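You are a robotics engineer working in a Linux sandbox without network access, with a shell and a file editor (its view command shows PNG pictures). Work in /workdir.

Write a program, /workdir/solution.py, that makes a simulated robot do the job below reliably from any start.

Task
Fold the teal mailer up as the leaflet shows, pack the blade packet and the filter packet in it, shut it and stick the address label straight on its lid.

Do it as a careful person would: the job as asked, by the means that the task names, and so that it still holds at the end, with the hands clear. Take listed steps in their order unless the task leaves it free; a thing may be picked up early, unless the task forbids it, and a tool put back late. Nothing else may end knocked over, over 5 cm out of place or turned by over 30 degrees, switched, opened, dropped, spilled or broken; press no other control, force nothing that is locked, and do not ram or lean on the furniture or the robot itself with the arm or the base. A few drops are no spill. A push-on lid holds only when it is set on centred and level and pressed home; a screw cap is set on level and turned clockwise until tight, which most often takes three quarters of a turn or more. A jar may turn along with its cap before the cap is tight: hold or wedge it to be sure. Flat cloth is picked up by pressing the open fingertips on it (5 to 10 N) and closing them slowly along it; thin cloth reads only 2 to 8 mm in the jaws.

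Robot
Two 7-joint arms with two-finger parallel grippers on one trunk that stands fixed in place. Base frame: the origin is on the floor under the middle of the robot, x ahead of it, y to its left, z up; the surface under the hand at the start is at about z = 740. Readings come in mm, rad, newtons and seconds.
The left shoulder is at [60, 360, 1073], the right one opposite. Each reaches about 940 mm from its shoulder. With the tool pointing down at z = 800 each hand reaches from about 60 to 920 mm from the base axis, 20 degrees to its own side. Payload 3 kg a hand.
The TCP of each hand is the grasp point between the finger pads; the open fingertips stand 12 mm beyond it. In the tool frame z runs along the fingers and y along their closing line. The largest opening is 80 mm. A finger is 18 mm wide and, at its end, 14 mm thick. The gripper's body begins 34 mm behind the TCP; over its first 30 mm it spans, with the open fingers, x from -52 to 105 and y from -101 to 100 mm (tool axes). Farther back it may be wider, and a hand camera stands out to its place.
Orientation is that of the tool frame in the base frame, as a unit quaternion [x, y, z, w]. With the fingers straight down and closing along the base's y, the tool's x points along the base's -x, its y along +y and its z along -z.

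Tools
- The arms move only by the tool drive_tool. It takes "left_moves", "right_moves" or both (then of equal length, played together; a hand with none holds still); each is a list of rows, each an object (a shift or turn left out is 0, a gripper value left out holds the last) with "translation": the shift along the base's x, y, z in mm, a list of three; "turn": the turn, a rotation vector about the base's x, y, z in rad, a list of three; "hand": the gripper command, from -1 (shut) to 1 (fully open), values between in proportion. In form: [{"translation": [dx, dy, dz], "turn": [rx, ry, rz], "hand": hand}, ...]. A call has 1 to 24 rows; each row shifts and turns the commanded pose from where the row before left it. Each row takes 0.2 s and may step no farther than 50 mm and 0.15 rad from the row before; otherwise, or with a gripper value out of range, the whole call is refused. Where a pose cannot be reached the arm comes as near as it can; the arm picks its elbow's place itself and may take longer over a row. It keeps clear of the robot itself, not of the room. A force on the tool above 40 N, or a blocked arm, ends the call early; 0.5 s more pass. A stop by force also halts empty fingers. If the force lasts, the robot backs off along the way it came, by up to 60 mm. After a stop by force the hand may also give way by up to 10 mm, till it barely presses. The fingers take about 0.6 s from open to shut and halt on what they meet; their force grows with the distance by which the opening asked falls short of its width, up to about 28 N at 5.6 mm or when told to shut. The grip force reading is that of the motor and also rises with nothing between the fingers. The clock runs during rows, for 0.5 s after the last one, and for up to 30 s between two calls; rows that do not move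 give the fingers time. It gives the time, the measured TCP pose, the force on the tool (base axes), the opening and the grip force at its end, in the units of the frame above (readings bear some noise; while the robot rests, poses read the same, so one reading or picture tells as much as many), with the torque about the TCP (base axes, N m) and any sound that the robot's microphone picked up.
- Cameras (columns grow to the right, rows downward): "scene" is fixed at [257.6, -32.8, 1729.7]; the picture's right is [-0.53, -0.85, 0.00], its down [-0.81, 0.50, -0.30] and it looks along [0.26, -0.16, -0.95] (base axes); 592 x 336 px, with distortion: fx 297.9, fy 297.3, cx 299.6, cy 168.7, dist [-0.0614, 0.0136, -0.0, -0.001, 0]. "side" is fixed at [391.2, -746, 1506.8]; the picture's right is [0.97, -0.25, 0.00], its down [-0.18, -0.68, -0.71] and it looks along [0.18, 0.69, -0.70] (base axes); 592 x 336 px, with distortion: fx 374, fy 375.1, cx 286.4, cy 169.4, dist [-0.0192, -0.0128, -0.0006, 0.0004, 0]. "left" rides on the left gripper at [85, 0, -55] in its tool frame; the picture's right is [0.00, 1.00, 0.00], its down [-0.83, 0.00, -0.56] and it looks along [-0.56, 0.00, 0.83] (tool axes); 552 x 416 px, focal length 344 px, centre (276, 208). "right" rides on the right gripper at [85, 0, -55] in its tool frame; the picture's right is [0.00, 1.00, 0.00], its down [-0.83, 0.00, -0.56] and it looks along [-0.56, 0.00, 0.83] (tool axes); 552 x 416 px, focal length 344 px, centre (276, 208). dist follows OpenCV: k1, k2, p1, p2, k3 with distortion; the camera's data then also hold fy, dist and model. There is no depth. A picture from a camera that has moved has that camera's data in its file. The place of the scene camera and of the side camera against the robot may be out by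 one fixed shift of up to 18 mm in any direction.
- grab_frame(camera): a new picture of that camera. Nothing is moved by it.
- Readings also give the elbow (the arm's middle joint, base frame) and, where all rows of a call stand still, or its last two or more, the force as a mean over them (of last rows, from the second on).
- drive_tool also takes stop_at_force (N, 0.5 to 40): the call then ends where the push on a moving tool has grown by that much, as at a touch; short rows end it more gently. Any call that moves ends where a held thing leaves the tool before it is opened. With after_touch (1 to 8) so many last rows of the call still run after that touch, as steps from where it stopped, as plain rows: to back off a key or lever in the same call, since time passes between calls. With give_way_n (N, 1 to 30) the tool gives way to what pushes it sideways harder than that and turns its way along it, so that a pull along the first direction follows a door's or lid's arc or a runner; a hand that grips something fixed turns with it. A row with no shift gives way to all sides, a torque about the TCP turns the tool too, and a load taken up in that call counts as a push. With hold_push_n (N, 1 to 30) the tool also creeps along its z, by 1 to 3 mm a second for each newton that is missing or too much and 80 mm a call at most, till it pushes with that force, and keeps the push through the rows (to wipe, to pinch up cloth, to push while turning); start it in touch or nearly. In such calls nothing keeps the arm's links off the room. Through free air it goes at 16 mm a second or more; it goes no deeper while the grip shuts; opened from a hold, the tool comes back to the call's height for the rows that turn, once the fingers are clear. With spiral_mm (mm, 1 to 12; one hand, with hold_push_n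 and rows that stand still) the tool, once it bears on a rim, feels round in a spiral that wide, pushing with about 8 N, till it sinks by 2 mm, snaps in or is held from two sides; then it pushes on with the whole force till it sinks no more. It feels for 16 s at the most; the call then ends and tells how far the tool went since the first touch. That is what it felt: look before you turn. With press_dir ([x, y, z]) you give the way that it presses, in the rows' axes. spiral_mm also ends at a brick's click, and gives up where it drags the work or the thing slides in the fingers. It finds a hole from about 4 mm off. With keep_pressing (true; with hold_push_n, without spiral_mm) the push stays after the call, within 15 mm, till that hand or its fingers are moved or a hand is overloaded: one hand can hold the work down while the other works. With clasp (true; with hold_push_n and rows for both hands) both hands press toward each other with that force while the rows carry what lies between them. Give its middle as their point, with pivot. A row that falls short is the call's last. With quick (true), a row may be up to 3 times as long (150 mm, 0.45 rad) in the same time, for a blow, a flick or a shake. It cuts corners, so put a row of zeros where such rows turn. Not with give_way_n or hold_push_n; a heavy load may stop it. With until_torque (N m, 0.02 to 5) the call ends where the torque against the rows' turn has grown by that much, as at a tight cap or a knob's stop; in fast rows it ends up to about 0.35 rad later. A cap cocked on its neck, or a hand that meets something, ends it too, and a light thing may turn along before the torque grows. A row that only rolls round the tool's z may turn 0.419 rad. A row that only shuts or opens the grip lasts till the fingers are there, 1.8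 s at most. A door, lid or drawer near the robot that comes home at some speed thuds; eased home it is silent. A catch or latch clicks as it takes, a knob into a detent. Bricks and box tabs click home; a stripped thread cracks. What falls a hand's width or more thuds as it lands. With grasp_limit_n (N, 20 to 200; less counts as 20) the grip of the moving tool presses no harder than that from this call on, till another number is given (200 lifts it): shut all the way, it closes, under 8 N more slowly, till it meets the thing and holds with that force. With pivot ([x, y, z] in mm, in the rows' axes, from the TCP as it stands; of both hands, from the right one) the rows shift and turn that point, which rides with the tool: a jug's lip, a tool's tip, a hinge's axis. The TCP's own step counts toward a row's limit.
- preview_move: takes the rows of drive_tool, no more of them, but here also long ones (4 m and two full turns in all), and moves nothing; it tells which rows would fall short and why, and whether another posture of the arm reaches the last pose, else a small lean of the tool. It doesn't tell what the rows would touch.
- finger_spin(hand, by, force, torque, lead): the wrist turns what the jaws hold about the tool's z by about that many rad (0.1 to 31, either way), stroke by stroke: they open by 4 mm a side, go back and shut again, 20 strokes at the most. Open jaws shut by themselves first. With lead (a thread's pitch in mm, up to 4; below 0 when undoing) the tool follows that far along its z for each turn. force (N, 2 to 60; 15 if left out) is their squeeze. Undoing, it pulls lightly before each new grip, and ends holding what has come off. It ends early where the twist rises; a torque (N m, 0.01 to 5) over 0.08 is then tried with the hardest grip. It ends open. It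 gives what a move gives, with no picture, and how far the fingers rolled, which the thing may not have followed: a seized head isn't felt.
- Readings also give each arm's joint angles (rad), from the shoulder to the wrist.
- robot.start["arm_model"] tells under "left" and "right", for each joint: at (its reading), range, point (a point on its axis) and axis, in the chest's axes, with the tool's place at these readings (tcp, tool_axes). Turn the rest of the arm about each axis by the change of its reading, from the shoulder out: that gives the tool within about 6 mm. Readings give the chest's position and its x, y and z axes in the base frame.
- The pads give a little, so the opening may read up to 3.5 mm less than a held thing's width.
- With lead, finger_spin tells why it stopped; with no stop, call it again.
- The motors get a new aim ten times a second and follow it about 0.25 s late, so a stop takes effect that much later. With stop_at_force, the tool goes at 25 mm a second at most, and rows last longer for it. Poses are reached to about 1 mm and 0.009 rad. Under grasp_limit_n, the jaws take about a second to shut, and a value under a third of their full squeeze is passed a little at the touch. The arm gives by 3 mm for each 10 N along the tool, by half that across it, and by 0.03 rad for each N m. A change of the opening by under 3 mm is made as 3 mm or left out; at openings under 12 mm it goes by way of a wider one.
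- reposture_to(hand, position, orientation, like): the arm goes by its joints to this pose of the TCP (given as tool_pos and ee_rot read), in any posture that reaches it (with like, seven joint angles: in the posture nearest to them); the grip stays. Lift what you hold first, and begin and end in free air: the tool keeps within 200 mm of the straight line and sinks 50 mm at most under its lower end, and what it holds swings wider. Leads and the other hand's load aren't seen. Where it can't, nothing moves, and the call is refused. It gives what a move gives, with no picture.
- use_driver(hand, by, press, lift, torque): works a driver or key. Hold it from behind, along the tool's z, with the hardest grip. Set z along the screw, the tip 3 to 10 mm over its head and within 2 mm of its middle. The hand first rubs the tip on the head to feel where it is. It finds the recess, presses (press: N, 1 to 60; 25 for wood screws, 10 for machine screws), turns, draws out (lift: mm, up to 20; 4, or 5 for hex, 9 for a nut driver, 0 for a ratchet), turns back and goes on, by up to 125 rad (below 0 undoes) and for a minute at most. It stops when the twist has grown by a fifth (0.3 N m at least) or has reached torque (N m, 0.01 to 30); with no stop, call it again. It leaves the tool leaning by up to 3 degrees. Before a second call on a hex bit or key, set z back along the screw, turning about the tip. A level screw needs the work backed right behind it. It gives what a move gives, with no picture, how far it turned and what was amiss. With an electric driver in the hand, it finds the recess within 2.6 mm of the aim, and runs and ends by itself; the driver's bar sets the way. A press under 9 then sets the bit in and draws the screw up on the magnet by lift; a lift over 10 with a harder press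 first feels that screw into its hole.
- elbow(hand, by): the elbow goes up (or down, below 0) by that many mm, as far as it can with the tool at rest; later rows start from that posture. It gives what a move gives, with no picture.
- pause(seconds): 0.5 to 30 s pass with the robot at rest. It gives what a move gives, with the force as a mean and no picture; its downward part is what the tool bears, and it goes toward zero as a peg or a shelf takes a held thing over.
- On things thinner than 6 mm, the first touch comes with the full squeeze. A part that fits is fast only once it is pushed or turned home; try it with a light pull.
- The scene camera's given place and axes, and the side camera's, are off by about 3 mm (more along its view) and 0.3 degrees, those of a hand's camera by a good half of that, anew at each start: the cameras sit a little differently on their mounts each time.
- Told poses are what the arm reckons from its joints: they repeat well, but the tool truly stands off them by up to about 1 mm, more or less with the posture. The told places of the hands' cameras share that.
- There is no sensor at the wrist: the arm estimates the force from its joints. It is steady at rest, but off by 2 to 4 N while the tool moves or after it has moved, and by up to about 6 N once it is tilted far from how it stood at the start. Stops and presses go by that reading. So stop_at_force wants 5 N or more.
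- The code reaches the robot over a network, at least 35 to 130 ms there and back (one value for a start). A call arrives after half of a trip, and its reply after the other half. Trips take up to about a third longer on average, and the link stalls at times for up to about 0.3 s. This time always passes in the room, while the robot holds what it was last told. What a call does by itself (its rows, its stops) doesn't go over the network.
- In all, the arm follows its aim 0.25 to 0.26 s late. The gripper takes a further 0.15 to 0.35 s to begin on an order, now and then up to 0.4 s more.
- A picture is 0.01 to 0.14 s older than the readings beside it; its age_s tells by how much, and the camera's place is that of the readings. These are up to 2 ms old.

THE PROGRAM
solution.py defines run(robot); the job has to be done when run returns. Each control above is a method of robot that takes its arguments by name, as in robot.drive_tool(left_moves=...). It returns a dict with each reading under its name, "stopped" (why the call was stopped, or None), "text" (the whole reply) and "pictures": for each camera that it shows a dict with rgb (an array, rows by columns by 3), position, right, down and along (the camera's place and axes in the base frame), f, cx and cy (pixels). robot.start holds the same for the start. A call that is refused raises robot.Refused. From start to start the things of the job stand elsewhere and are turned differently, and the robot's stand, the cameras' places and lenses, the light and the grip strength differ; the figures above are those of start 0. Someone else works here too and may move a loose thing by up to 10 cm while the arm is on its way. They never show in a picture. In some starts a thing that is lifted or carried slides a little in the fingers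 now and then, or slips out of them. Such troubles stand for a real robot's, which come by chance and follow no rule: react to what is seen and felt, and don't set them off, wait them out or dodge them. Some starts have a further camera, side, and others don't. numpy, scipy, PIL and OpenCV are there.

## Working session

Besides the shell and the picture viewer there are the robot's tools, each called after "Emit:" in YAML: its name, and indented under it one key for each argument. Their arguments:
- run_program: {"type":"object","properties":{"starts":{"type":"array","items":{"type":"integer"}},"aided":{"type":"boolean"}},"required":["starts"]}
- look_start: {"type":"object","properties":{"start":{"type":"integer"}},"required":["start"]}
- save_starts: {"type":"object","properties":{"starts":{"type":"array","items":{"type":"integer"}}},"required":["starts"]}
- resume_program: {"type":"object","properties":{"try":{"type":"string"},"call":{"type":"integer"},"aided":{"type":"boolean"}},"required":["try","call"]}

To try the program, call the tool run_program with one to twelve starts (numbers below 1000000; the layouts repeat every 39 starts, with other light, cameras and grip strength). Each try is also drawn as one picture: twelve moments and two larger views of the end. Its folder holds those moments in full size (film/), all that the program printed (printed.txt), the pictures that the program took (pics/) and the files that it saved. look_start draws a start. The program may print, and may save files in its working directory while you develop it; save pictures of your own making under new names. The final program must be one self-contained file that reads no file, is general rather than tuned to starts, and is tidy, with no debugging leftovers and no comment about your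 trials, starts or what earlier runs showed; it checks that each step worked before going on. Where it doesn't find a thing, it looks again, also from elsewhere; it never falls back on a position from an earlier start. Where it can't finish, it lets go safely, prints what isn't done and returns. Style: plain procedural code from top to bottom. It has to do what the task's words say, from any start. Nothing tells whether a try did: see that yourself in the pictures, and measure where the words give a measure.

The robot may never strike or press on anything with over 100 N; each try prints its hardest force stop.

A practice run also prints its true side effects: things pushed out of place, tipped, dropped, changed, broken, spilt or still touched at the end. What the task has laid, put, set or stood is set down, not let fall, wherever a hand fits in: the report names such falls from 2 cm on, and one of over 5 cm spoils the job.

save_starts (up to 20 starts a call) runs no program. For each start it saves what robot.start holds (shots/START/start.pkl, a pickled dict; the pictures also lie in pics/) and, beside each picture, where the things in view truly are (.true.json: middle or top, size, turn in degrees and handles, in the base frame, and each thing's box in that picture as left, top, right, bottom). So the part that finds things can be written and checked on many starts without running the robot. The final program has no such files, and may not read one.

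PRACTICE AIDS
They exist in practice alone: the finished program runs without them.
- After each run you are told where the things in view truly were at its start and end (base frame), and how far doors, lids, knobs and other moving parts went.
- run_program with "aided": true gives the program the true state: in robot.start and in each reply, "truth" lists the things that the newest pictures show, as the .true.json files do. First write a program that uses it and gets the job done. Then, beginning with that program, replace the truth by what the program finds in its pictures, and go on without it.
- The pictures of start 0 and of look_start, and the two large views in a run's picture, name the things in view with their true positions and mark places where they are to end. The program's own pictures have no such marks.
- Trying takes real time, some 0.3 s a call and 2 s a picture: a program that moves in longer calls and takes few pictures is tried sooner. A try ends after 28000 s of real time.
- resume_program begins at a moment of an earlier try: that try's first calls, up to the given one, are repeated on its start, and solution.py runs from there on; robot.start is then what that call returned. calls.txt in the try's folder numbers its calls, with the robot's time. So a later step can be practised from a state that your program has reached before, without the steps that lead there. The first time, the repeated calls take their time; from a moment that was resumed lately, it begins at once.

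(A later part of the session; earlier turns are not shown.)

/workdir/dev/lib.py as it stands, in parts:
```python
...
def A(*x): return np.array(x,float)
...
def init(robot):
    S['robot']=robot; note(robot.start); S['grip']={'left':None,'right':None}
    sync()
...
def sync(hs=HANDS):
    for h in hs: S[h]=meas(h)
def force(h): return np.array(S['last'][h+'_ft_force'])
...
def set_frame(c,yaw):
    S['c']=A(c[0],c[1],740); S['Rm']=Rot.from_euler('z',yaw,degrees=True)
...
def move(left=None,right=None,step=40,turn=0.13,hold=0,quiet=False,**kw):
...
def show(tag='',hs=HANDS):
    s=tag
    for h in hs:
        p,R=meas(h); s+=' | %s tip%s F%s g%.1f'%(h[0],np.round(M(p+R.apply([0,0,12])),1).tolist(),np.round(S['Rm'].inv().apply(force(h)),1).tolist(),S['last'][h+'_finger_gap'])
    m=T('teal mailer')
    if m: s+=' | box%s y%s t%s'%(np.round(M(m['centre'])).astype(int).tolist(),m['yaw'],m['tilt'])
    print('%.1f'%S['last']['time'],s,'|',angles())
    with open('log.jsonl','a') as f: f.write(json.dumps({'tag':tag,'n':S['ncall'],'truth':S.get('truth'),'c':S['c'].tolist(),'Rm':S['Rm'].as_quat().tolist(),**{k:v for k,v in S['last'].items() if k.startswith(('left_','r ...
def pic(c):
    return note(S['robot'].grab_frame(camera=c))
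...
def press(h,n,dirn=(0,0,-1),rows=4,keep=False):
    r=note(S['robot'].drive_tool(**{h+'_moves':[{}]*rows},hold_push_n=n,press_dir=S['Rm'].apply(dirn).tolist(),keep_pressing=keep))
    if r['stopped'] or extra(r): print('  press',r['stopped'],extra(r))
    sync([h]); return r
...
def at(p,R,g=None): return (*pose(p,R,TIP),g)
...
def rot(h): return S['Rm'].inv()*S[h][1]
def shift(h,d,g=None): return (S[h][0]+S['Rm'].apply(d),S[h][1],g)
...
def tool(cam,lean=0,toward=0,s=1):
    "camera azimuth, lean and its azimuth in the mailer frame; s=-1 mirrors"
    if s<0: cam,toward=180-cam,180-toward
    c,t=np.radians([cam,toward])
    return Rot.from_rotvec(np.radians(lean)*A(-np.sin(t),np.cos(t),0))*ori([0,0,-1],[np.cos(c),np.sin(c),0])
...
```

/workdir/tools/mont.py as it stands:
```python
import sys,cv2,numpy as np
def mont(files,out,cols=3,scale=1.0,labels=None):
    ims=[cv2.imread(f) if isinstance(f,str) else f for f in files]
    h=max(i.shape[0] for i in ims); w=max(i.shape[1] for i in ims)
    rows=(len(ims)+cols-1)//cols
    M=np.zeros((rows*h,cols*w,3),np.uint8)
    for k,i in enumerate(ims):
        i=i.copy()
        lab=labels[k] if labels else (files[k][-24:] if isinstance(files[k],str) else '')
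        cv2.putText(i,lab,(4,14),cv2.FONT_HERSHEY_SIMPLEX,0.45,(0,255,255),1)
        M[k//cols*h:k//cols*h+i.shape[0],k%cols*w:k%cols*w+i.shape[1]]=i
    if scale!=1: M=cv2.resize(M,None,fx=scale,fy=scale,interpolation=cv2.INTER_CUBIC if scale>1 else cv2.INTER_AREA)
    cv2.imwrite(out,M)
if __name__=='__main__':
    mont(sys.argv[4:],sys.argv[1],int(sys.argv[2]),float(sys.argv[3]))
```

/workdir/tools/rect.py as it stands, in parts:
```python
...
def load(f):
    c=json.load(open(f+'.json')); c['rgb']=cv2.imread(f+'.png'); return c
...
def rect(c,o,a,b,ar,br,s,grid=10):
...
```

Emit:
resume_program:
  try: "022_start31"
  call: 35
  aided: true

```text
start 31: the program ran to its end; ended at 111 s after 10 calls; force stops 0; side effects: spares box front is still touched; picture: runs/024_start31/film.png
truly, at the start (base frame, mm): teal mailer middle [595.0, -122.0, 741.0], turned -90.0 degrees; blade packet middle [574.0, 214.0, 748.0], turned 47.0 degrees; teal mailer inside top [599.0, -122.0, 743.0], turned -90.0 degrees; filter packet middle [721.0, 181.0, 748.0], turned -72.0 degrees; address label middle [614.0, -404.0, 815.0], turned -94.0 degrees; teal mailer right front ear middle [514.0, -231.0, 741.0], turned to -0.0 degrees (shut 90.0, open 0.0); teal mailer right outer wall middle [595.0, -240.0, 741.0], turned to -0.0 degrees (shut 90.0, open 0.0); teal mailer right wall top middle [596.0, -272.0, 741.0], turned to 0.0 degrees (shut 90.0, open 0.0); teal mailer right inner wall middle [596.0, -304.0, 741.0], turned to 0.0 degrees (shut 90.0, open 0.0); teal mailer left inner wall middle [594.0, 59.0, 741.0], turned to 0.0 degrees (shut 90.0, open 0.0); teal mailer front wall middle [512.0, -123.0, 741.0], turned to 0.0 degrees (shut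 90.0, open 0.0); teal mailer left wall top middle [594.0, 28.0, 741.0], turned to 0.0 degrees (shut 90.0, open 0.0); label feeder middle [659.0, -407.0, 777.0], turned -94.0 degrees; teal mailer left front ear middle [512.0, -14.0, 741.0], turned to -0.0 degrees (shut 90.0, open 0.0); teal mailer right back ear middle [677.0, -230.0, 741.0], turned to 0.0 degrees (shut 90.0, open 0.0); teal mailer left outer wall middle [594.0, -5.0, 741.0], turned to -0.0 degrees (shut 90.0, open 0.0)
truly, at the end (base frame, mm): teal mailer middle [554.0, -55.0, 742.0], turned -91.0 degrees; blade packet middle [575.0, 213.0, 748.0], turned 47.0 degrees; teal mailer inside top [558.0, -55.0, 743.0], turned -91.0 degrees; filter packet middle [721.0, 181.0, 748.0], turned -72.0 degrees; address label middle [614.0, -404.0, 815.0], turned -94.0 degrees; teal mailer right front ear middle [497.0, -163.0, 769.0], turned to 0.1 degrees (shut 90.0, open 0.0); teal mailer front wall middle [498.0, -54.0, 770.0], turned to 85.5 degrees (shut 90.0, open 0.0); teal mailer left inner wall middle [556.0, 41.0, 799.0], turned to 63.8 degrees (shut 90.0, open 0.0); teal mailer left wall top middle [556.0, 69.0, 790.0], turned to 53.5 degrees (shut 90.0, open 0.0); teal mailer right outer wall middle [553.0, -173.0, 742.0], turned to 0.9 degrees (shut 90.0, open 0.0); teal mailer left front ear middle [523.0, 33.0, 771.0], turned to 82.7 degrees (shut 90.0, open 0.0); teal mailer left outer wall middle [556.0, 52.0, 764.0], turned to 50.4 degrees (shut 90.0, open 0.0); teal mailer right wall top middle [552.0, -205.0, 743.0], turned to 1.2 degrees (shut 90.0, open 0.0); teal mailer right inner wall middle [552.0, -237.0, 744.0], turned to 1.3 degrees (shut 90.0, open 0.0); teal mailer right back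 ear middle [635.0, -165.0, 742.0], turned to 1.3 degrees (shut 90.0, open 0.0); teal mailer left back ear middle [637.0, 52.0, 742.0], turned to 0.5 degrees (shut 90.0, open 0.0)
truly, parts that move: teal mailer right front ear turns from 90 (shut) to 0 (open) degrees: -0 at the start, -0 to 0.1 on the way, 0.1 at the end; teal mailer right outer wall turns from 90 (shut) to 0 (open) degrees: -0 at the start, -0 to 1.1 on the way, 0.9 at the end; teal mailer right wall top turns from 90 (shut) to 0 (open) degrees: 0 at the start, 0 to 1.3 on the way, 1.2 at the end; teal mailer right inner wall turns from 90 (shut) to 0 (open) degrees: 0 at the start, 0 to 1.3 on the way, 1.3 at the end; teal mailer left inner wall turns from 90 (shut) to 0 (open) degrees: 0 at the start, 0 to 109.6 on the way, 63.8 at the end; teal mailer front wall turns from 90 (shut) to 0 (open) degrees: 0 at the start, 0 to 85.7 on the way, 85.5 at the end; teal mailer left wall top turns from 90 (shut) to 0 (open) degrees: 0 at the start, 0 to 97.6 on the way, 53.5 at the end; teal mailer left front ear turns from 90 (shut) to 0 (open) degrees: -0 at the start, -0 to 89.8 on the way, 82.7 at the end
94.1  | l tip[-81.1, -11.7, 29.1] F[0.7, -0.6, 3.9] g26.2 | r tip[61.6, -57.2, 36.7] F[-4.3, 1.6, 7.1] g2.4 | box[1, -1, 1] y-91.0 t0 | fw=86 lfe=89 liw=60 low=89 lwt=98
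96.3 82 20 26 | l tip[-80.9, -10.0, 21.5] F[4.6, -2.3, 6.2] g26.6 | box[1, -1, 1] y-91.0 t0 | fw=86 lfe=89 liw=63 low=89 lwt=98
98.3 82 19 16 | l tip[-81.9, -9.8, 21.3] F[-0.6, -2.1, 8.1] g17.8 | box[0, -1, 1] y-91.0 t0 | fw=86 lfe=90 liw=88 low=90 lwt=79
100.5 83 19 0 | l tip[-85.2, -9.1, 21.8] F[-3.4, 0.5, 11.4] g9.1 | box[0, -1, 1] y-91.0 t0 | fw=85 lfe=90 liw=109 low=90 lwt=71
101.9 85 19 0 | l tip[-85.4, -9.1, 21.8] F[0.9, 1.8, 9.7] g9.1 | box[0, -1, 1] y-91.0 t0 | fw=85 lfe=90 liw=109 low=90 lwt=72
103.5 85 22 0 | l tip[-85.4, -9.5, 21.8] F[2.4, 2.7, 3.2] g9.1 | box[0, -1, 1] y-91.0 t0 | fw=85 lfe=90 liw=109 low=90 lwt=72
105.1 85 25 0 | l tip[-85.4, -9.6, 23.0] F[2.3, 2.2, -2.1] g9.1 | box[0, -1, 2] y-91.0 t0 | fw=85 lfe=90 liw=109 low=90 lwt=71
106.7 85 28 0 | l tip[-85.6, -9.5, 25.0] F[1.8, 0.9, -5.0] g9.1 | box[0, -1, 3] y-91.0 t1 | fw=86 lfe=90 liw=110 low=90 lwt=70
108.3 85 24 0 | l tip[-85.5, -9.2, 22.7] F[-1.2, 1.2, -1.1] g9.1 | box[0, -1, 2] y-91.0 t0 | fw=86 lfe=90 liw=109 low=90 lwt=71
109.9 84 24 24 | l tip[-84.5, -9.9, 22.8] F[0.2, 0.1, 0.1] g24.0 | box[0, -1, 2] y-91.0 t0 | fw=86 lfe=89 liw=97 low=89 lwt=71
111.1  | l tip[-85.0, -9.7, 113.0] F[0.8, -0.2, 0.5] g24.0 | r tip[61.3, -56.7, 36.3] F[-2.3, 1.1, 7.3] g2.4 | box[0, -1, 2] y-91.0 t0 | fw=86 lfe=83 liw=64 low=50 lwt=54
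```

```bash
cd /workdir && cat tools/rect.py | head -30; python3 - <<'E'
import sys; sys.path.insert(0,'tools')
from rect import *; from mont import mont
import numpy as np
c=load('runs/022_start31/pics/073_left')
y=np.radians(-91); U=(np.cos(y),np.sin(y),0); V=(-np.sin(y),np.cos(y),0)
a=rect(c,(555,-55.3,743),U,V,(-110,-50),(-60,60),7,grid=10)
b=rect(c,(555,-55.3,743),U,V,(50,110),(-60,60),7,grid=10)
mont([a,b],'out/m.png',2,1,['',''])
E
```

```text
import cv2,json,numpy as np
def load(f):
    c=json.load(open(f+'.json')); c['rgb']=cv2.imread(f+'.png'); return c
def proj(c,P):
    d=P-np.array(c['position']); z=d@np.array(c['along']); x=d@np.array(c['right'])/z; y=d@np.array(c['down'])/z
    if 'dist' in c:
        k1,k2,p1,p2,k3=c['dist']; r=x*x+y*y; s=1+k1*r+k2*r*r+k3*r**3
        x,y=x*s+2*p1*x*y+p2*(r+2*x*x), y*s+p1*(r+2*y*y)+2*p2*x*y
    return np.stack([c['cx']+c['f']*x,c['cy']+c.get('fy',c['f'])*y],-1)
def rect(c,o,a,b,ar,br,s,grid=10):
    A,B=np.meshgrid(np.arange(ar[0],ar[1],1/s),np.arange(br[1],br[0],-1/s))
    P=np.array(o,float)+A[...,None]*np.array(a,float)+B[...,None]*np.array(b,float)
    q=proj(c,P).astype(np.float32)-0.5
    im=cv2.remap(c['rgb'],q[...,0],q[...,1],cv2.INTER_CUBIC)
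    if grid:
        ov=im.copy()
        for g in range(int(np.ceil(ar[0]/grid))*grid,int(ar[1]),grid):
            x=int((g-ar[0])*s); cv2.line(ov,(x,0),(x,im.shape[0]),(0,0,255),1); cv2.putText(im,str(g),(x+1,10),0,0.35,(0,255,255),1); cv2.putText(ov,str(g),(x+1,10),0,0.35,(0,255,255),1)
        for g in range(int(np.ceil(br[0]/grid))*grid,int(br[1]),grid):
            y=int((br[1]-g)*s); cv2.line(ov,(0,y),(im.shape[1],y),(0,0,255),1); cv2.putText(im,str(g),(1,y-1),0,0.35,(0,255,255),1); cv2.putText(ov,str(g),(1,y-1),0,0.35,(0,255,255),1)
        im=cv2.addWeighted(im,0.7,ov,0.3,0)
    return im
```

View /workdir/out/m.png

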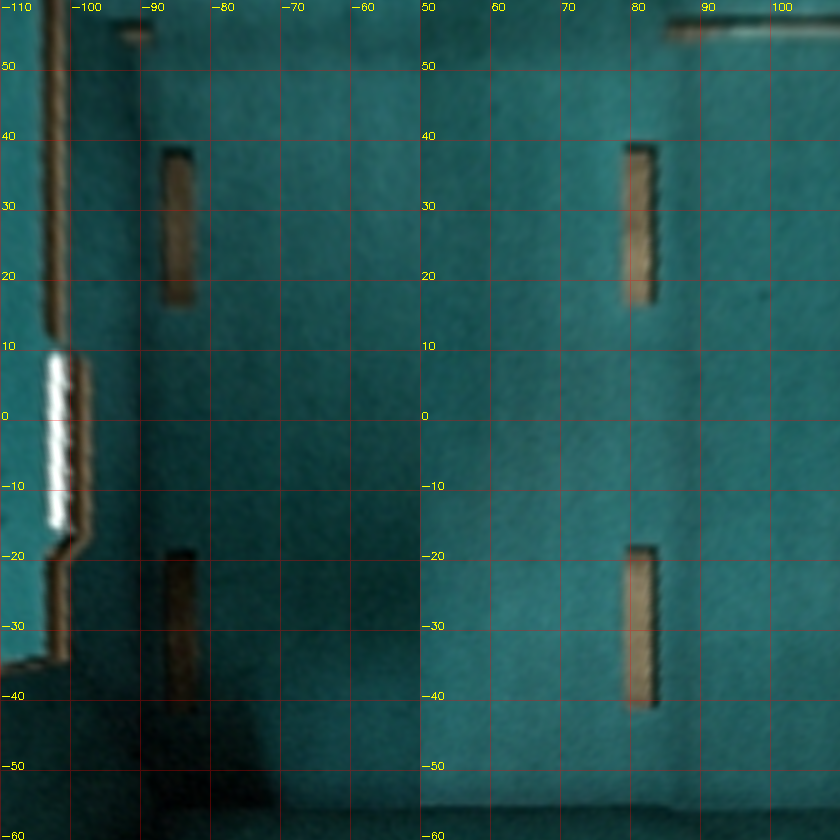

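```bash
cd /workdir && cat > dev/e5.py <<'E'
def run(robot):
    init(robot); set_frame((555,-55.5),-91); v=-10; R=tool(-90); 
    def go(u,z,g,R=R,**kw):
        move(left=at(A(-u,v,z),R,g),**{'step':2,'hold':3,'quiet':True,**kw}); show('%d %d %d'%(u,z,g),['left'])
    go(82,20,26); go(82,19,16); go(84,20,0,hold=6)
    for n in (15,28): press('left',n,rows=8); show('press %d'%n,['left'])
    for g in (12,7,14,0): move(left=shift('left',[0,0,0],g),hold=5,hold_push_n=20,press_dir=[0,0,-1],quiet=True); sync(['left']); show('g %d'%g,['left'])
    go(87,21,0); go(83,21,0); go(85,21,0,tool(-90,5,0)); go(85,21,0,tool(-90,5,180))
    go(84,24,24); move(left=shift('left',[0,0,90])); show()
E
tools/mk dev/e5.py
```

```text
(no output)
```

Emit:
resume_program:
  try: "022_start31"
  call: 35
  aided: true

```text
start 31: the program ran to its end; ended at 123 s after 15 calls; force stops 1, the hardest at 40 N; side effects: spares box front is still touched; picture: runs/025_start31/film.png
truly, at the start (base frame, mm): teal mailer middle [595.0, -122.0, 741.0], turned -90.0 degrees; blade packet middle [574.0, 214.0, 748.0], turned 47.0 degrees; teal mailer inside top [599.0, -122.0, 743.0], turned -90.0 degrees; filter packet middle [721.0, 181.0, 748.0], turned -72.0 degrees; address label middle [614.0, -404.0, 815.0], turned -94.0 degrees; teal mailer right front ear middle [514.0, -231.0, 741.0], turned to -0.0 degrees (shut 90.0, open 0.0); teal mailer right outer wall middle [595.0, -240.0, 741.0], turned to -0.0 degrees (shut 90.0, open 0.0); teal mailer right wall top middle [596.0, -272.0, 741.0], turned to 0.0 degrees (shut 90.0, open 0.0); teal mailer right inner wall middle [596.0, -304.0, 741.0], turned to 0.0 degrees (shut 90.0, open 0.0); teal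 mailer left inner wall middle [594.0, 59.0, 741.0], turned to 0.0 degrees (shut 90.0, open 0.0); teal mailer front wall middle [512.0, -123.0, 741.0], turned to 0.0 degrees (shut 90.0, open 0.0); teal mailer left wall top middle [594.0, 28.0, 741.0], turned to 0.0 degrees (shut 90.0, open 0.0); label feeder middle [659.0, -407.0, 777.0], turned -94.0 degrees; teal mailer left front ear middle [512.0, -14.0, 741.0], turned to -0.0 degrees (shut 90.0, open 0.0); teal mailer right back ear middle [677.0, -230.0, 741.0], turned to 0.0 degrees (shut 90.0, open 0.0); teal mailer left outer wall middle [594.0, -5.0, 741.0], turned to -0.0 degrees (shut 90.0, open 0.0)
truly, at the end (base frame, mm): teal mailer middle [554.0, -55.0, 742.0], turned -91.0 degrees; blade packet middle [575.0, 213.0, 748.0], turned 47.0 degrees; teal mailer inside top [558.0, -56.0, 743.0], turned -91.0 degrees; filter packet middle [721.0, 181.0, 748.0], turned -72.0 degrees; address label middle [614.0, -404.0, 815.0], turned -94.0 degrees; teal mailer right front ear middle [496.0, -163.0, 769.0], turned to 0.1 degrees (shut 90.0, open 0.0); teal mailer left wall top middle [555.0, 30.0, 800.0], turned to 89.6 degrees (shut 90.0, open 0.0); teal mailer front wall middle [498.0, -55.0, 770.0], turned to 86.0 degrees (shut 90.0, open 0.0); teal mailer left inner wall middle [555.0, 26.0, 771.0], turned to 89.7 degrees (shut 90.0, open 0.0); teal mailer left outer wall middle [555.0, 33.0, 771.0], turned to 89.5 degrees (shut 90.0, open 0.0); teal mailer left front ear middle [523.0, 30.0, 771.0], turned to 89.4 degrees (shut 90.0, open 0.0); teal mailer right outer wall middle [552.0, -173.0, 742.0], turned to 0.8 degrees (shut 90.0, open 0.0); teal mailer right wall top middle [551.0, -205.0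, 743.0], turned to 1.2 degrees (shut 90.0, open 0.0); teal mailer right inner wall middle [551.0, -237.0, 744.0], turned to 1.3 degrees (shut 90.0, open 0.0); teal mailer left back ear middle [637.0, 52.0, 742.0], turned to 0.6 degrees (shut 90.0, open 0.0); teal mailer right back ear middle [634.0, -165.0, 742.0], turned to 1.3 degrees (shut 90.0, open 0.0)
truly, parts that move: teal mailer right front ear turns from 90 (shut) to 0 (open) degrees: -0 at the start, -0 to 0.1 on the way, 0.1 at the end; teal mailer right outer wall turns from 90 (shut) to 0 (open) degrees: -0 at the start, -0 to 0.9 on the way, 0.8 at the end; teal mailer right wall top turns from 90 (shut) to 0 (open) degrees: 0 at the start, 0 to 1.3 on the way, 1.2 at the end; teal mailer right inner wall turns from 90 (shut) to 0 (open) degrees: 0 at the start, 0 to 1.3 on the way, 1.3 at the end; teal mailer left inner wall turns from 90 (shut) to 0 (open) degrees: 0 at the start, 0 to 108.8 on the way, 89.7 at the end; teal mailer front wall turns from 90 (shut) to 0 (open) degrees: 0 at the start, 0 to 86 on the way, 86 at the end; teal mailer left wall top turns from 90 (shut) to 0 (open) degrees: 0 at the start, 0 to 97.6 on the way, 89.6 at the end; teal mailer left front ear turns from 90 (shut) to 0 (open) degrees: -0 at the start, -0 to 90.1 on the way, 89.4 at the end
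96.3 82 20 26 | l tip[-80.9, -10.0, 21.5] F[4.6, -2.3, 6.2] g26.6 | box[1, -1, 1] y-91.0 t0 | fw=86 lfe=89 liw=63 low=89 lwt=98
98.3 82 19 16 | l tip[-81.9, -9.8, 21.3] F[-0.6, -2.1, 8.1] g17.8 | box[0, -1, 1] y-91.0 t0 | fw=86 lfe=90 liw=88 low=90 lwt=79
100.5 84 20 0 | l tip[-85.4, -9.2, 21.8] F[-1.8, 0.6, 10.1] g9.1 | box[0, -1, 1] y-91.0 t0 | fw=85 lfe=90 liw=109 low=90 lwt=71
102.7 press 15 | l tip[-85.3, -9.1, 21.7] F[-3.2, -1.8, 15.9] g9.1 | box[0, -1, 1] y-91.0 t0 | fw=85 lfe=90 liw=109 low=90 lwt=72
104.9 press 28 | l tip[-85.0, -9.0, 21.7] F[-5.8, -5.8, 27.4] g9.1 | box[1, -1, 1] y-91.0 t0 | fw=85 lfe=90 liw=108 low=90 lwt=72
  STOP stopped in row 2 (left hand): the force on the tool passed its limit a
105.9 g 12 | l tip[-84.0, -9.4, 16.9] F[2.2, -1.3, 4.3] g13.0 | box[0, 0, 1] y-91.0 t0 | fw=85 lfe=89 liw=105 low=90 lwt=71
108.5 g 7 | l tip[-84.8, -9.3, 16.0] F[-3.9, -5.3, 20.8] g9.4 | box[0, 0, 2] y-91.0 t0 | fw=85 lfe=90 liw=99 low=90 lwt=82
110.9 g 14 | l tip[-83.9, -8.7, 14.8] F[-2.8, -3.0, 18.3] g14.4 | box[0, 0, 1] y-91.0 t0 | fw=86 lfe=90 liw=92 low=90 lwt=89
113.1 g 0 | l tip[-84.7, -8.6, 14.7] F[-5.4, -6.8, 21.1] g9.1 | box[0, 0, 2] y-91.0 t0 | fw=86 lfe=90 liw=91 low=90 lwt=90
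115.1 87 21 0 | l tip[-85.5, -9.5, 14.7] F[2.5, 1.1, 7.9] g9.1 | box[1, -1, 2] y-91.0 t0 | fw=86 lfe=89 liw=90 low=90 lwt=90
116.7 83 21 0 | l tip[-84.8, -9.9, 14.8] F[-3.0, 0.5, 7.8] g9.1 | box[1, -1, 2] y-91.0 t0 | fw=86 lfe=89 liw=90 low=90 lwt=90
118.1 85 21 0 | l tip[-85.4, -10.0, 14.8] F[-2.0, -0.0, 7.4] g9.4 | box[1, -1, 1] y-91.0 t0 | fw=86 lfe=90 liw=89 low=90 lwt=92
119.7 85 21 0 | l tip[-84.6, -10.1, 14.8] F[1.7, -1.3, 8.5] g9.6 | box[1, -1, 2] y-91.0 t1 | fw=86 lfe=89 liw=90 low=90 lwt=90
121.3 84 24 24 | l tip[-83.9, -10.5, 16.2] F[-1.6, -0.6, 0.4] g23.5 | box[1, -1, 2] y-91.0 t0 | fw=86 lfe=89 liw=90 low=89 lwt=90
  SHORT left [ 0.2 -0.9 -7.7] 0.005 []
122.5  | l tip[-83.8, -10.9, 106.3] F[0.3, 0.0, -1.3] g23.5 | r tip[61.4, -57.5, 36.4] F[-1.8, 3.0, 0.0] g2.4 | box[0, -1, 2] y-91.0 t0 | fw=86 lfe=89 liw=90 low=90 lwt=90
```

```bash
cd /workdir
grep -n "115.1" runs/025_start31/calls.txt; cat > dev/e5.py <<'E'
def run(robot):
    init(robot); set_frame((555,-55.5),-91)
    press('left',15,keep=True)
    move(right=shift('right',[0,0,0],36),hold=4); show('open',['right'])
    for k in (16,4,4,4,4,4):
        move(right=shift('right',[0,-k,0]),step=3,hold=3,quiet=True); show('pull',['right'])
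        if abs(force('right')[0])>12: break
    move(right=at(A(62,-58,40),rot('right')),step=8,hold=3); show('back',['right'])
    move(right=shift('right',[0,0,80])); move(left=shift('left',[0,0,6],24),hold=3); move(left=shift('left',[0,0,80])); move(left=at(A(-40,30,130),tool(-90))); pic('left')
    move(left=at(A(-40,0,100),tool(-90))); pic('left')
E
tools/mk dev/e5.py
```

```text
45:45 115.1 s drive_tool
```

Emit:
resume_program:
  try: "025_start31"
  call: 45
  aided: true

```text
start 31: the program ran to its end; ended at 138 s after 16 calls; force stops 2, the hardest at 40 N; side effects: none; picture: runs/026_start31/film.png
truly, at the start (base frame, mm): teal mailer middle [595.0, -122.0, 741.0], turned -90.0 degrees; blade packet middle [574.0, 214.0, 748.0], turned 47.0 degrees; teal mailer inside top [599.0, -122.0, 743.0], turned -90.0 degrees; filter packet middle [721.0, 181.0, 748.0], turned -72.0 degrees; address label middle [614.0, -404.0, 815.0], turned -94.0 degrees; teal mailer right front ear middle [514.0, -231.0, 741.0], turned to -0.0 degrees (shut 90.0, open 0.0); teal mailer right outer wall middle [595.0, -240.0, 741.0], turned to -0.0 degrees (shut 90.0, open 0.0); teal mailer right wall top middle [596.0, -272.0, 741.0], turned to 0.0 degrees (shut 90.0, open 0.0); teal mailer right inner wall middle [596.0, -304.0, 741.0], turned to 0.0 degrees (shut 90.0, open 0.0); teal mailer left inner wall middle [594.0, 59.0, 741.0], turned to 0.0 degrees (shut 90.0, open 0.0); teal mailer front wall middle [512.0, -123.0, 741.0], turned to 0.0 degrees (shut 90.0, open 0.0); teal mailer left wall top middle [594.0, 28.0, 741.0], turned to 0.0 degrees (shut 90.0, open 0.0); label feeder middle [659.0, -407.0, 777.0], turned -94.0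 degrees; teal mailer left front ear middle [512.0, -14.0, 741.0], turned to -0.0 degrees (shut 90.0, open 0.0); teal mailer right back ear middle [677.0, -230.0, 741.0], turned to 0.0 degrees (shut 90.0, open 0.0); teal mailer left outer wall middle [594.0, -5.0, 741.0], turned to -0.0 degrees (shut 90.0, open 0.0)
truly, at the end (base frame, mm): teal mailer middle [552.0, -55.0, 742.0], turned -92.0 degrees; blade packet middle [575.0, 213.0, 748.0], turned 47.0 degrees; teal mailer inside top [556.0, -55.0, 743.0], turned -92.0 degrees; filter packet middle [721.0, 181.0, 748.0], turned -72.0 degrees; address label middle [614.0, -404.0, 815.0], turned -94.0 degrees; teal mailer left wall top middle [555.0, 30.0, 800.0], turned to 89.1 degrees (shut 90.0, open 0.0); teal mailer left inner wall middle [555.0, 27.0, 771.0], turned to 90.2 degrees (shut 90.0, open 0.0); teal mailer left outer wall middle [555.0, 34.0, 771.0], turned to 89.5 degrees (shut 90.0, open 0.0); teal mailer left front ear middle [523.0, 31.0, 770.0], turned to 89.4 degrees (shut 90.0, open 0.0); teal mailer front wall middle [497.0, -53.0, 770.0], turned to 86.8 degrees (shut 90.0, open 0.0); teal mailer right front ear middle [493.0, -162.0, 769.0], turned to 0.1 degrees (shut 90.0, open 0.0); teal mailer back wall middle [635.0, -58.0, 742.0], turned to 0.1 degrees (shut 90.0, open 0.0); teal mailer right outer wall middle [549.0, -172.0, 742.0], turned to 0.4 degrees (shut 90.0, open 0.0); teal mailer left back ear middle [638.0, 51.0, 742.0], turned to 0.6 degrees (shut 90.0, open 0.0); teal mailer right wall top middle [547.0, -205.0, 742.0], turned to 1.1 degrees (shut 90.0, open 0.0); teal mailer right inner wall middle [546.0, -236.0, 743.0], turned to 1.2 degrees (shut 90.0, open 0.0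)
truly, parts that move: teal mailer right front ear turns from 90 (shut) to 0 (open) degrees: -0 at the start, -0 to 0.1 on the way, 0.1 at the end; teal mailer right outer wall turns from 90 (shut) to 0 (open) degrees: -0 at the start, -0 to 0.9 on the way, 0.4 at the end; teal mailer right wall top turns from 90 (shut) to 0 (open) degrees: 0 at the start, 0 to 1.3 on the way, 1.1 at the end; teal mailer right inner wall turns from 90 (shut) to 0 (open) degrees: 0 at the start, 0 to 1.3 on the way, 1.2 at the end; teal mailer left inner wall turns from 90 (shut) to 0 (open) degrees: 0 at the start, 0 to 108.8 on the way, 90.2 at the end; teal mailer front wall turns from 90 (shut) to 0 (open) degrees: 0 at the start, 0 to 86.8 on the way, 86.8 at the end; teal mailer left wall top turns from 90 (shut) to 0 (open) degrees: 0 at the start, 0 to 97.6 on the way, 89.1 at the end; teal mailer left front ear turns from 90 (shut) to 0 (open) degrees: -0 at the start, -0 to 90.1 on the way, 89.4 at the end
118.6 open | r tip[61.3, -57.3, 36.8] F[-0.9, 1.8, -0.9] g35.5 | box[0, 0, 2] y-91.0 t0 | fw=86 lfe=90 liw=90 low=90 lwt=90
121.0 pull | r tip[61.4, -72.8, 36.6] F[-1.2, 3.7, -1.8] g35.8 | box[0, -1, 2] y-91.0 t0 | fw=86 lfe=89 liw=90 low=90 lwt=90
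122.6 pull | r tip[61.6, -76.1, 36.5] F[-2.6, 6.6, -3.3] g36.0 | box[0, -3, 2] y-92.0 t0 | fw=86 lfe=89 liw=90 low=90 lwt=90
124.2 pull | r tip[61.4, -79.7, 36.5] F[-3.7, 7.8, -2.6] g36.5 | box[1, -5, 2] y-93.0 t0 | fw=86 lfe=89 liw=90 low=90 lwt=90
125.8 pull | r tip[61.0, -82.9, 37.0] F[-4.8, 8.8, -2.5] g36.5 | box[1, -6, 2] y-94.0 t0 | fw=85 lfe=89 liw=90 low=90 lwt=90
127.4 pull | r tip[61.2, -87.0, 36.8] F[-6.6, 10.1, -3.2] g36.7 | box[2, -8, 2] y-95.0 t0 | fw=84 lfe=89 liw=90 low=90 lwt=90
129.0 pull | r tip[60.8, -90.6, 36.9] F[-5.5, 10.0, -1.0] g37.0 | box[3, -11, 2] y-96.0 t0 | fw=84 lfe=89 liw=90 low=90 lwt=90
131.2 back | r tip[63.3, -58.2, 39.9] F[-0.8, 0.3, -2.1] g35.5 | box[1, -5, 2] y-93.0 t0 | fw=86 lfe=90 liw=90 low=90 lwt=90
  SHORT left [-0.9 -0.5 -5.8] 0.016 []
  SHORT left [-1.7 -1.3 -5.8] 0.015 []
  STOP stopped in row 2 (right hand): the force on the tool passed its limit 
  SHORT left [-3.8  1.5 -1.1] 0.026 []
```

```bash
cd /workdir && tail -12 runs/026_start31/calls.txt; ls runs/026_start31/film runs/026_start31/pics; python3 - <<'E'
import sys,glob,cv2; sys.path.insert(0,'tools')
from mont import mont
f=sorted(glob.glob('runs/026_start31/film/*'))
a=[cv2.resize(cv2.imread(x),None,fx=1,fy=1) for x in f[-3:-1]]; print(a[0].shape)
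mont(a+sorted(glob.glob('runs/026_start31/pics/*.png'))[-2:],'out/m.png',2,1,['']*4)
E
```

```text
50 124.2 s drive_tool
51 125.8 s drive_tool
52 127.4 s drive_tool
53 129.0 s drive_tool
54 131.2 s drive_tool
55 132.2 s drive_tool
56 133.6 s drive_tool
57 134.8 s drive_tool
58 136.7 s drive_tool
59 136.8 s grab_frame
60 137.7 s drive_tool
61 137.8 s grab_frame
runs/026_start31/film:
00_89s.png
01_96s.png
02_96s.png
03_103s.png
04_108s.png
05_108s.png
06_115s.png
07_115s.png
08_123s.png
09_131s.png
10_131s.png
11_138s.png

runs/026_start31/pics:
082_left.json
082_left.png
084_left.json
084_left.png
(400, 640, 3)
```

View /workdir/out/m.png

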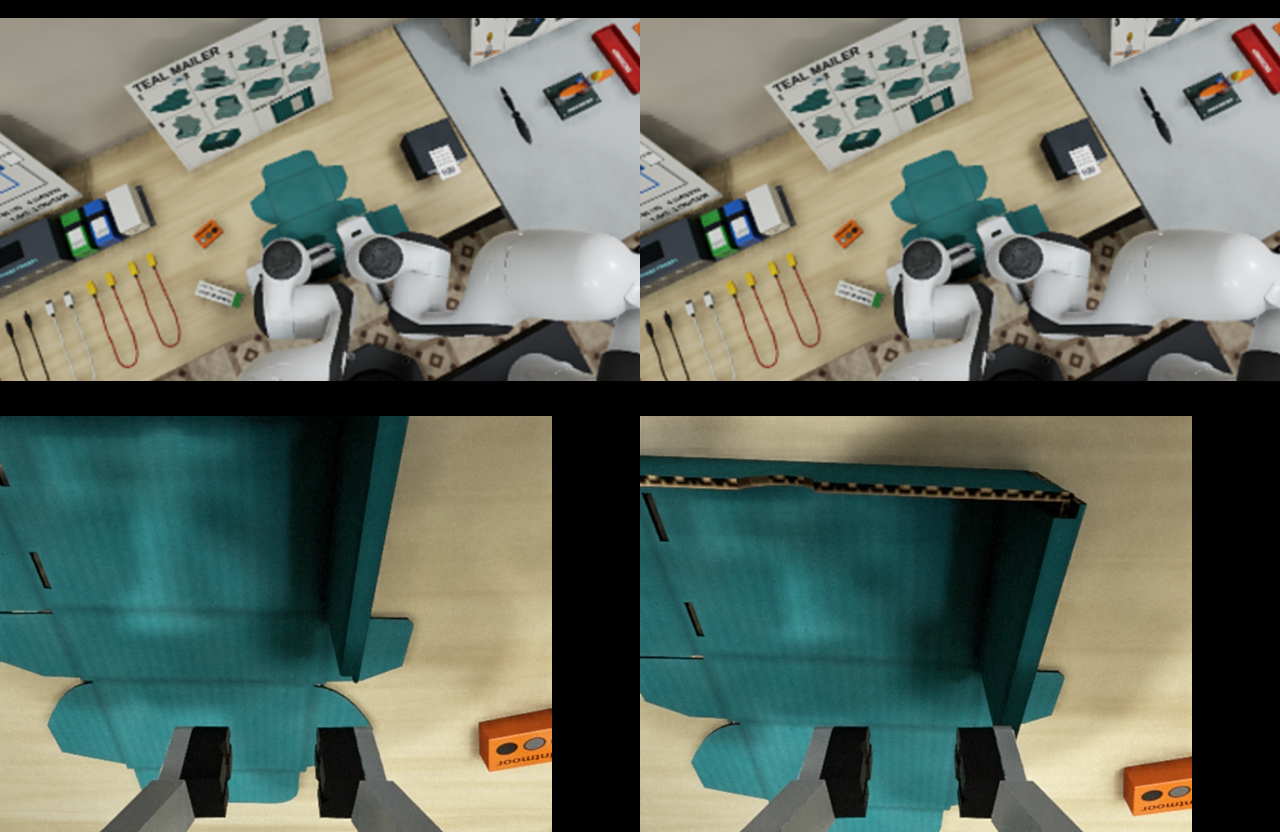

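```bash
cd /workdir && python3 - <<'E'
import sys; sys.path.insert(0,'tools')
from rect import *; from mont import mont
import numpy as np
c=load('runs/022_start31/pics/073_left')
y=np.radians(-91); U=(np.cos(y),np.sin(y),0); V=(-np.sin(y),np.cos(y),0)
a=rect(c,(555,-53.8,743),U,V,(30,150),(40,280),3.6,grid=10)
c=load('runs/026_start31/pics/084_left')
y=np.radians(-92); U=(np.cos(y),np.sin(y),0); V=(-np.sin(y),np.cos(y),0)
b=rect(c,(552,-55,743),U,V,(-150,-30),(40,280),3.6,grid=10)
mont([a,b],'out/m.png',2,1,['',''])
E
```

```text
(no output)
```

View /workdir/out/m.png

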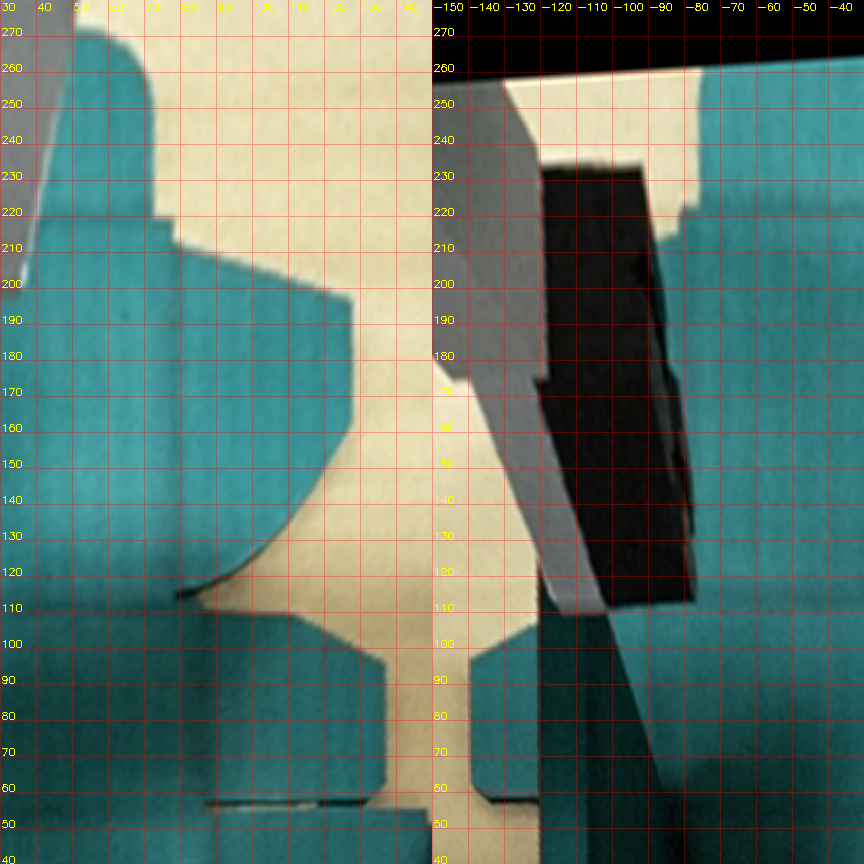

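```bash
cd /workdir; ls -la . dev tools
```

```text
.:
total 56
drwxr-xr-x 10 agent agent 4096 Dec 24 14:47 .
drwxr-xr-x 22 root  root  4096 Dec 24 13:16 ..
drwxr-xr-x  2 agent agent 4096 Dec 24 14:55 __pycache__
drwxr-xr-x  2 agent agent 4096 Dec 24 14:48 dev
drwxr-xr-x  2 agent agent 4096 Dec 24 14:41 out
drwxr-xr-x  2 agent agent 4096 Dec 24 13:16 pics
drwxr-xr-x 26 agent agent 4096 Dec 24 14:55 runs
drwxr-xr-x 41 agent agent 4096 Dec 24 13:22 shots
-rw-r--r--  1 agent agent 9840 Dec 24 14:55 solution.py
drwxr-xr-x  3 agent agent 4096 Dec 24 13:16 start0
drwxr-xr-x  2 agent agent 4096 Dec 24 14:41 tools

dev:
total 52
drwxr-xr-x  2 agent agent 4096 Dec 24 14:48 .
drwxr-xr-x 10 agent agent 4096 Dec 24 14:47 ..
-rw-r--r--  1 agent agent 1857 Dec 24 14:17 a.py
-rw-r--r--  1 agent agent 1618 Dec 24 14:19 b.py
-rw-r--r--  1 agent agent 2753 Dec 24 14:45 c.py
-rw-r--r--  1 agent agent 1303 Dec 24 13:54 e1.py
-rw-r--r--  1 agent agent  710 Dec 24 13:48 e2.py
-rw-r--r--  1 agent agent  845 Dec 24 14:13 e3.py
-rw-r--r--  1 agent agent  477 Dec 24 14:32 e4.py
-rw-r--r--  1 agent agent  641 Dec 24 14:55 e5.py
-rw-r--r--  1 agent agent 9199 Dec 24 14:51 lib.py

tools:
total 64
drwxr-xr-x  2 agent agent  4096 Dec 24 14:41 .
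drwxr-xr-x 10 agent agent  4096 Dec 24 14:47 ..
-rw-r--r--  1 agent agent  3334 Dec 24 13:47 dry.py
-rw-r--r--  1 agent agent   972 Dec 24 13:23 geo.py
-rw-r--r--  1 agent agent  4543 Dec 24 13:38 geom.py
-rw-r--r--  1 agent agent  1927 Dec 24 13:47 kin.py
-rwxr-xr-x  1 agent agent   108 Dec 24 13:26 mk
-rw-r--r--  1 agent agent   814 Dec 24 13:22 mont.py
-rw-r--r--  1 agent agent  1370 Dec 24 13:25 rect.py
-rw-r--r--  1 agent agent 12877 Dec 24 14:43 sim.py
-rw-r--r--  1 agent agent   609 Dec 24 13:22 summ.py
-rw-r--r--  1 agent agent   365 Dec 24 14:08 top.py
```

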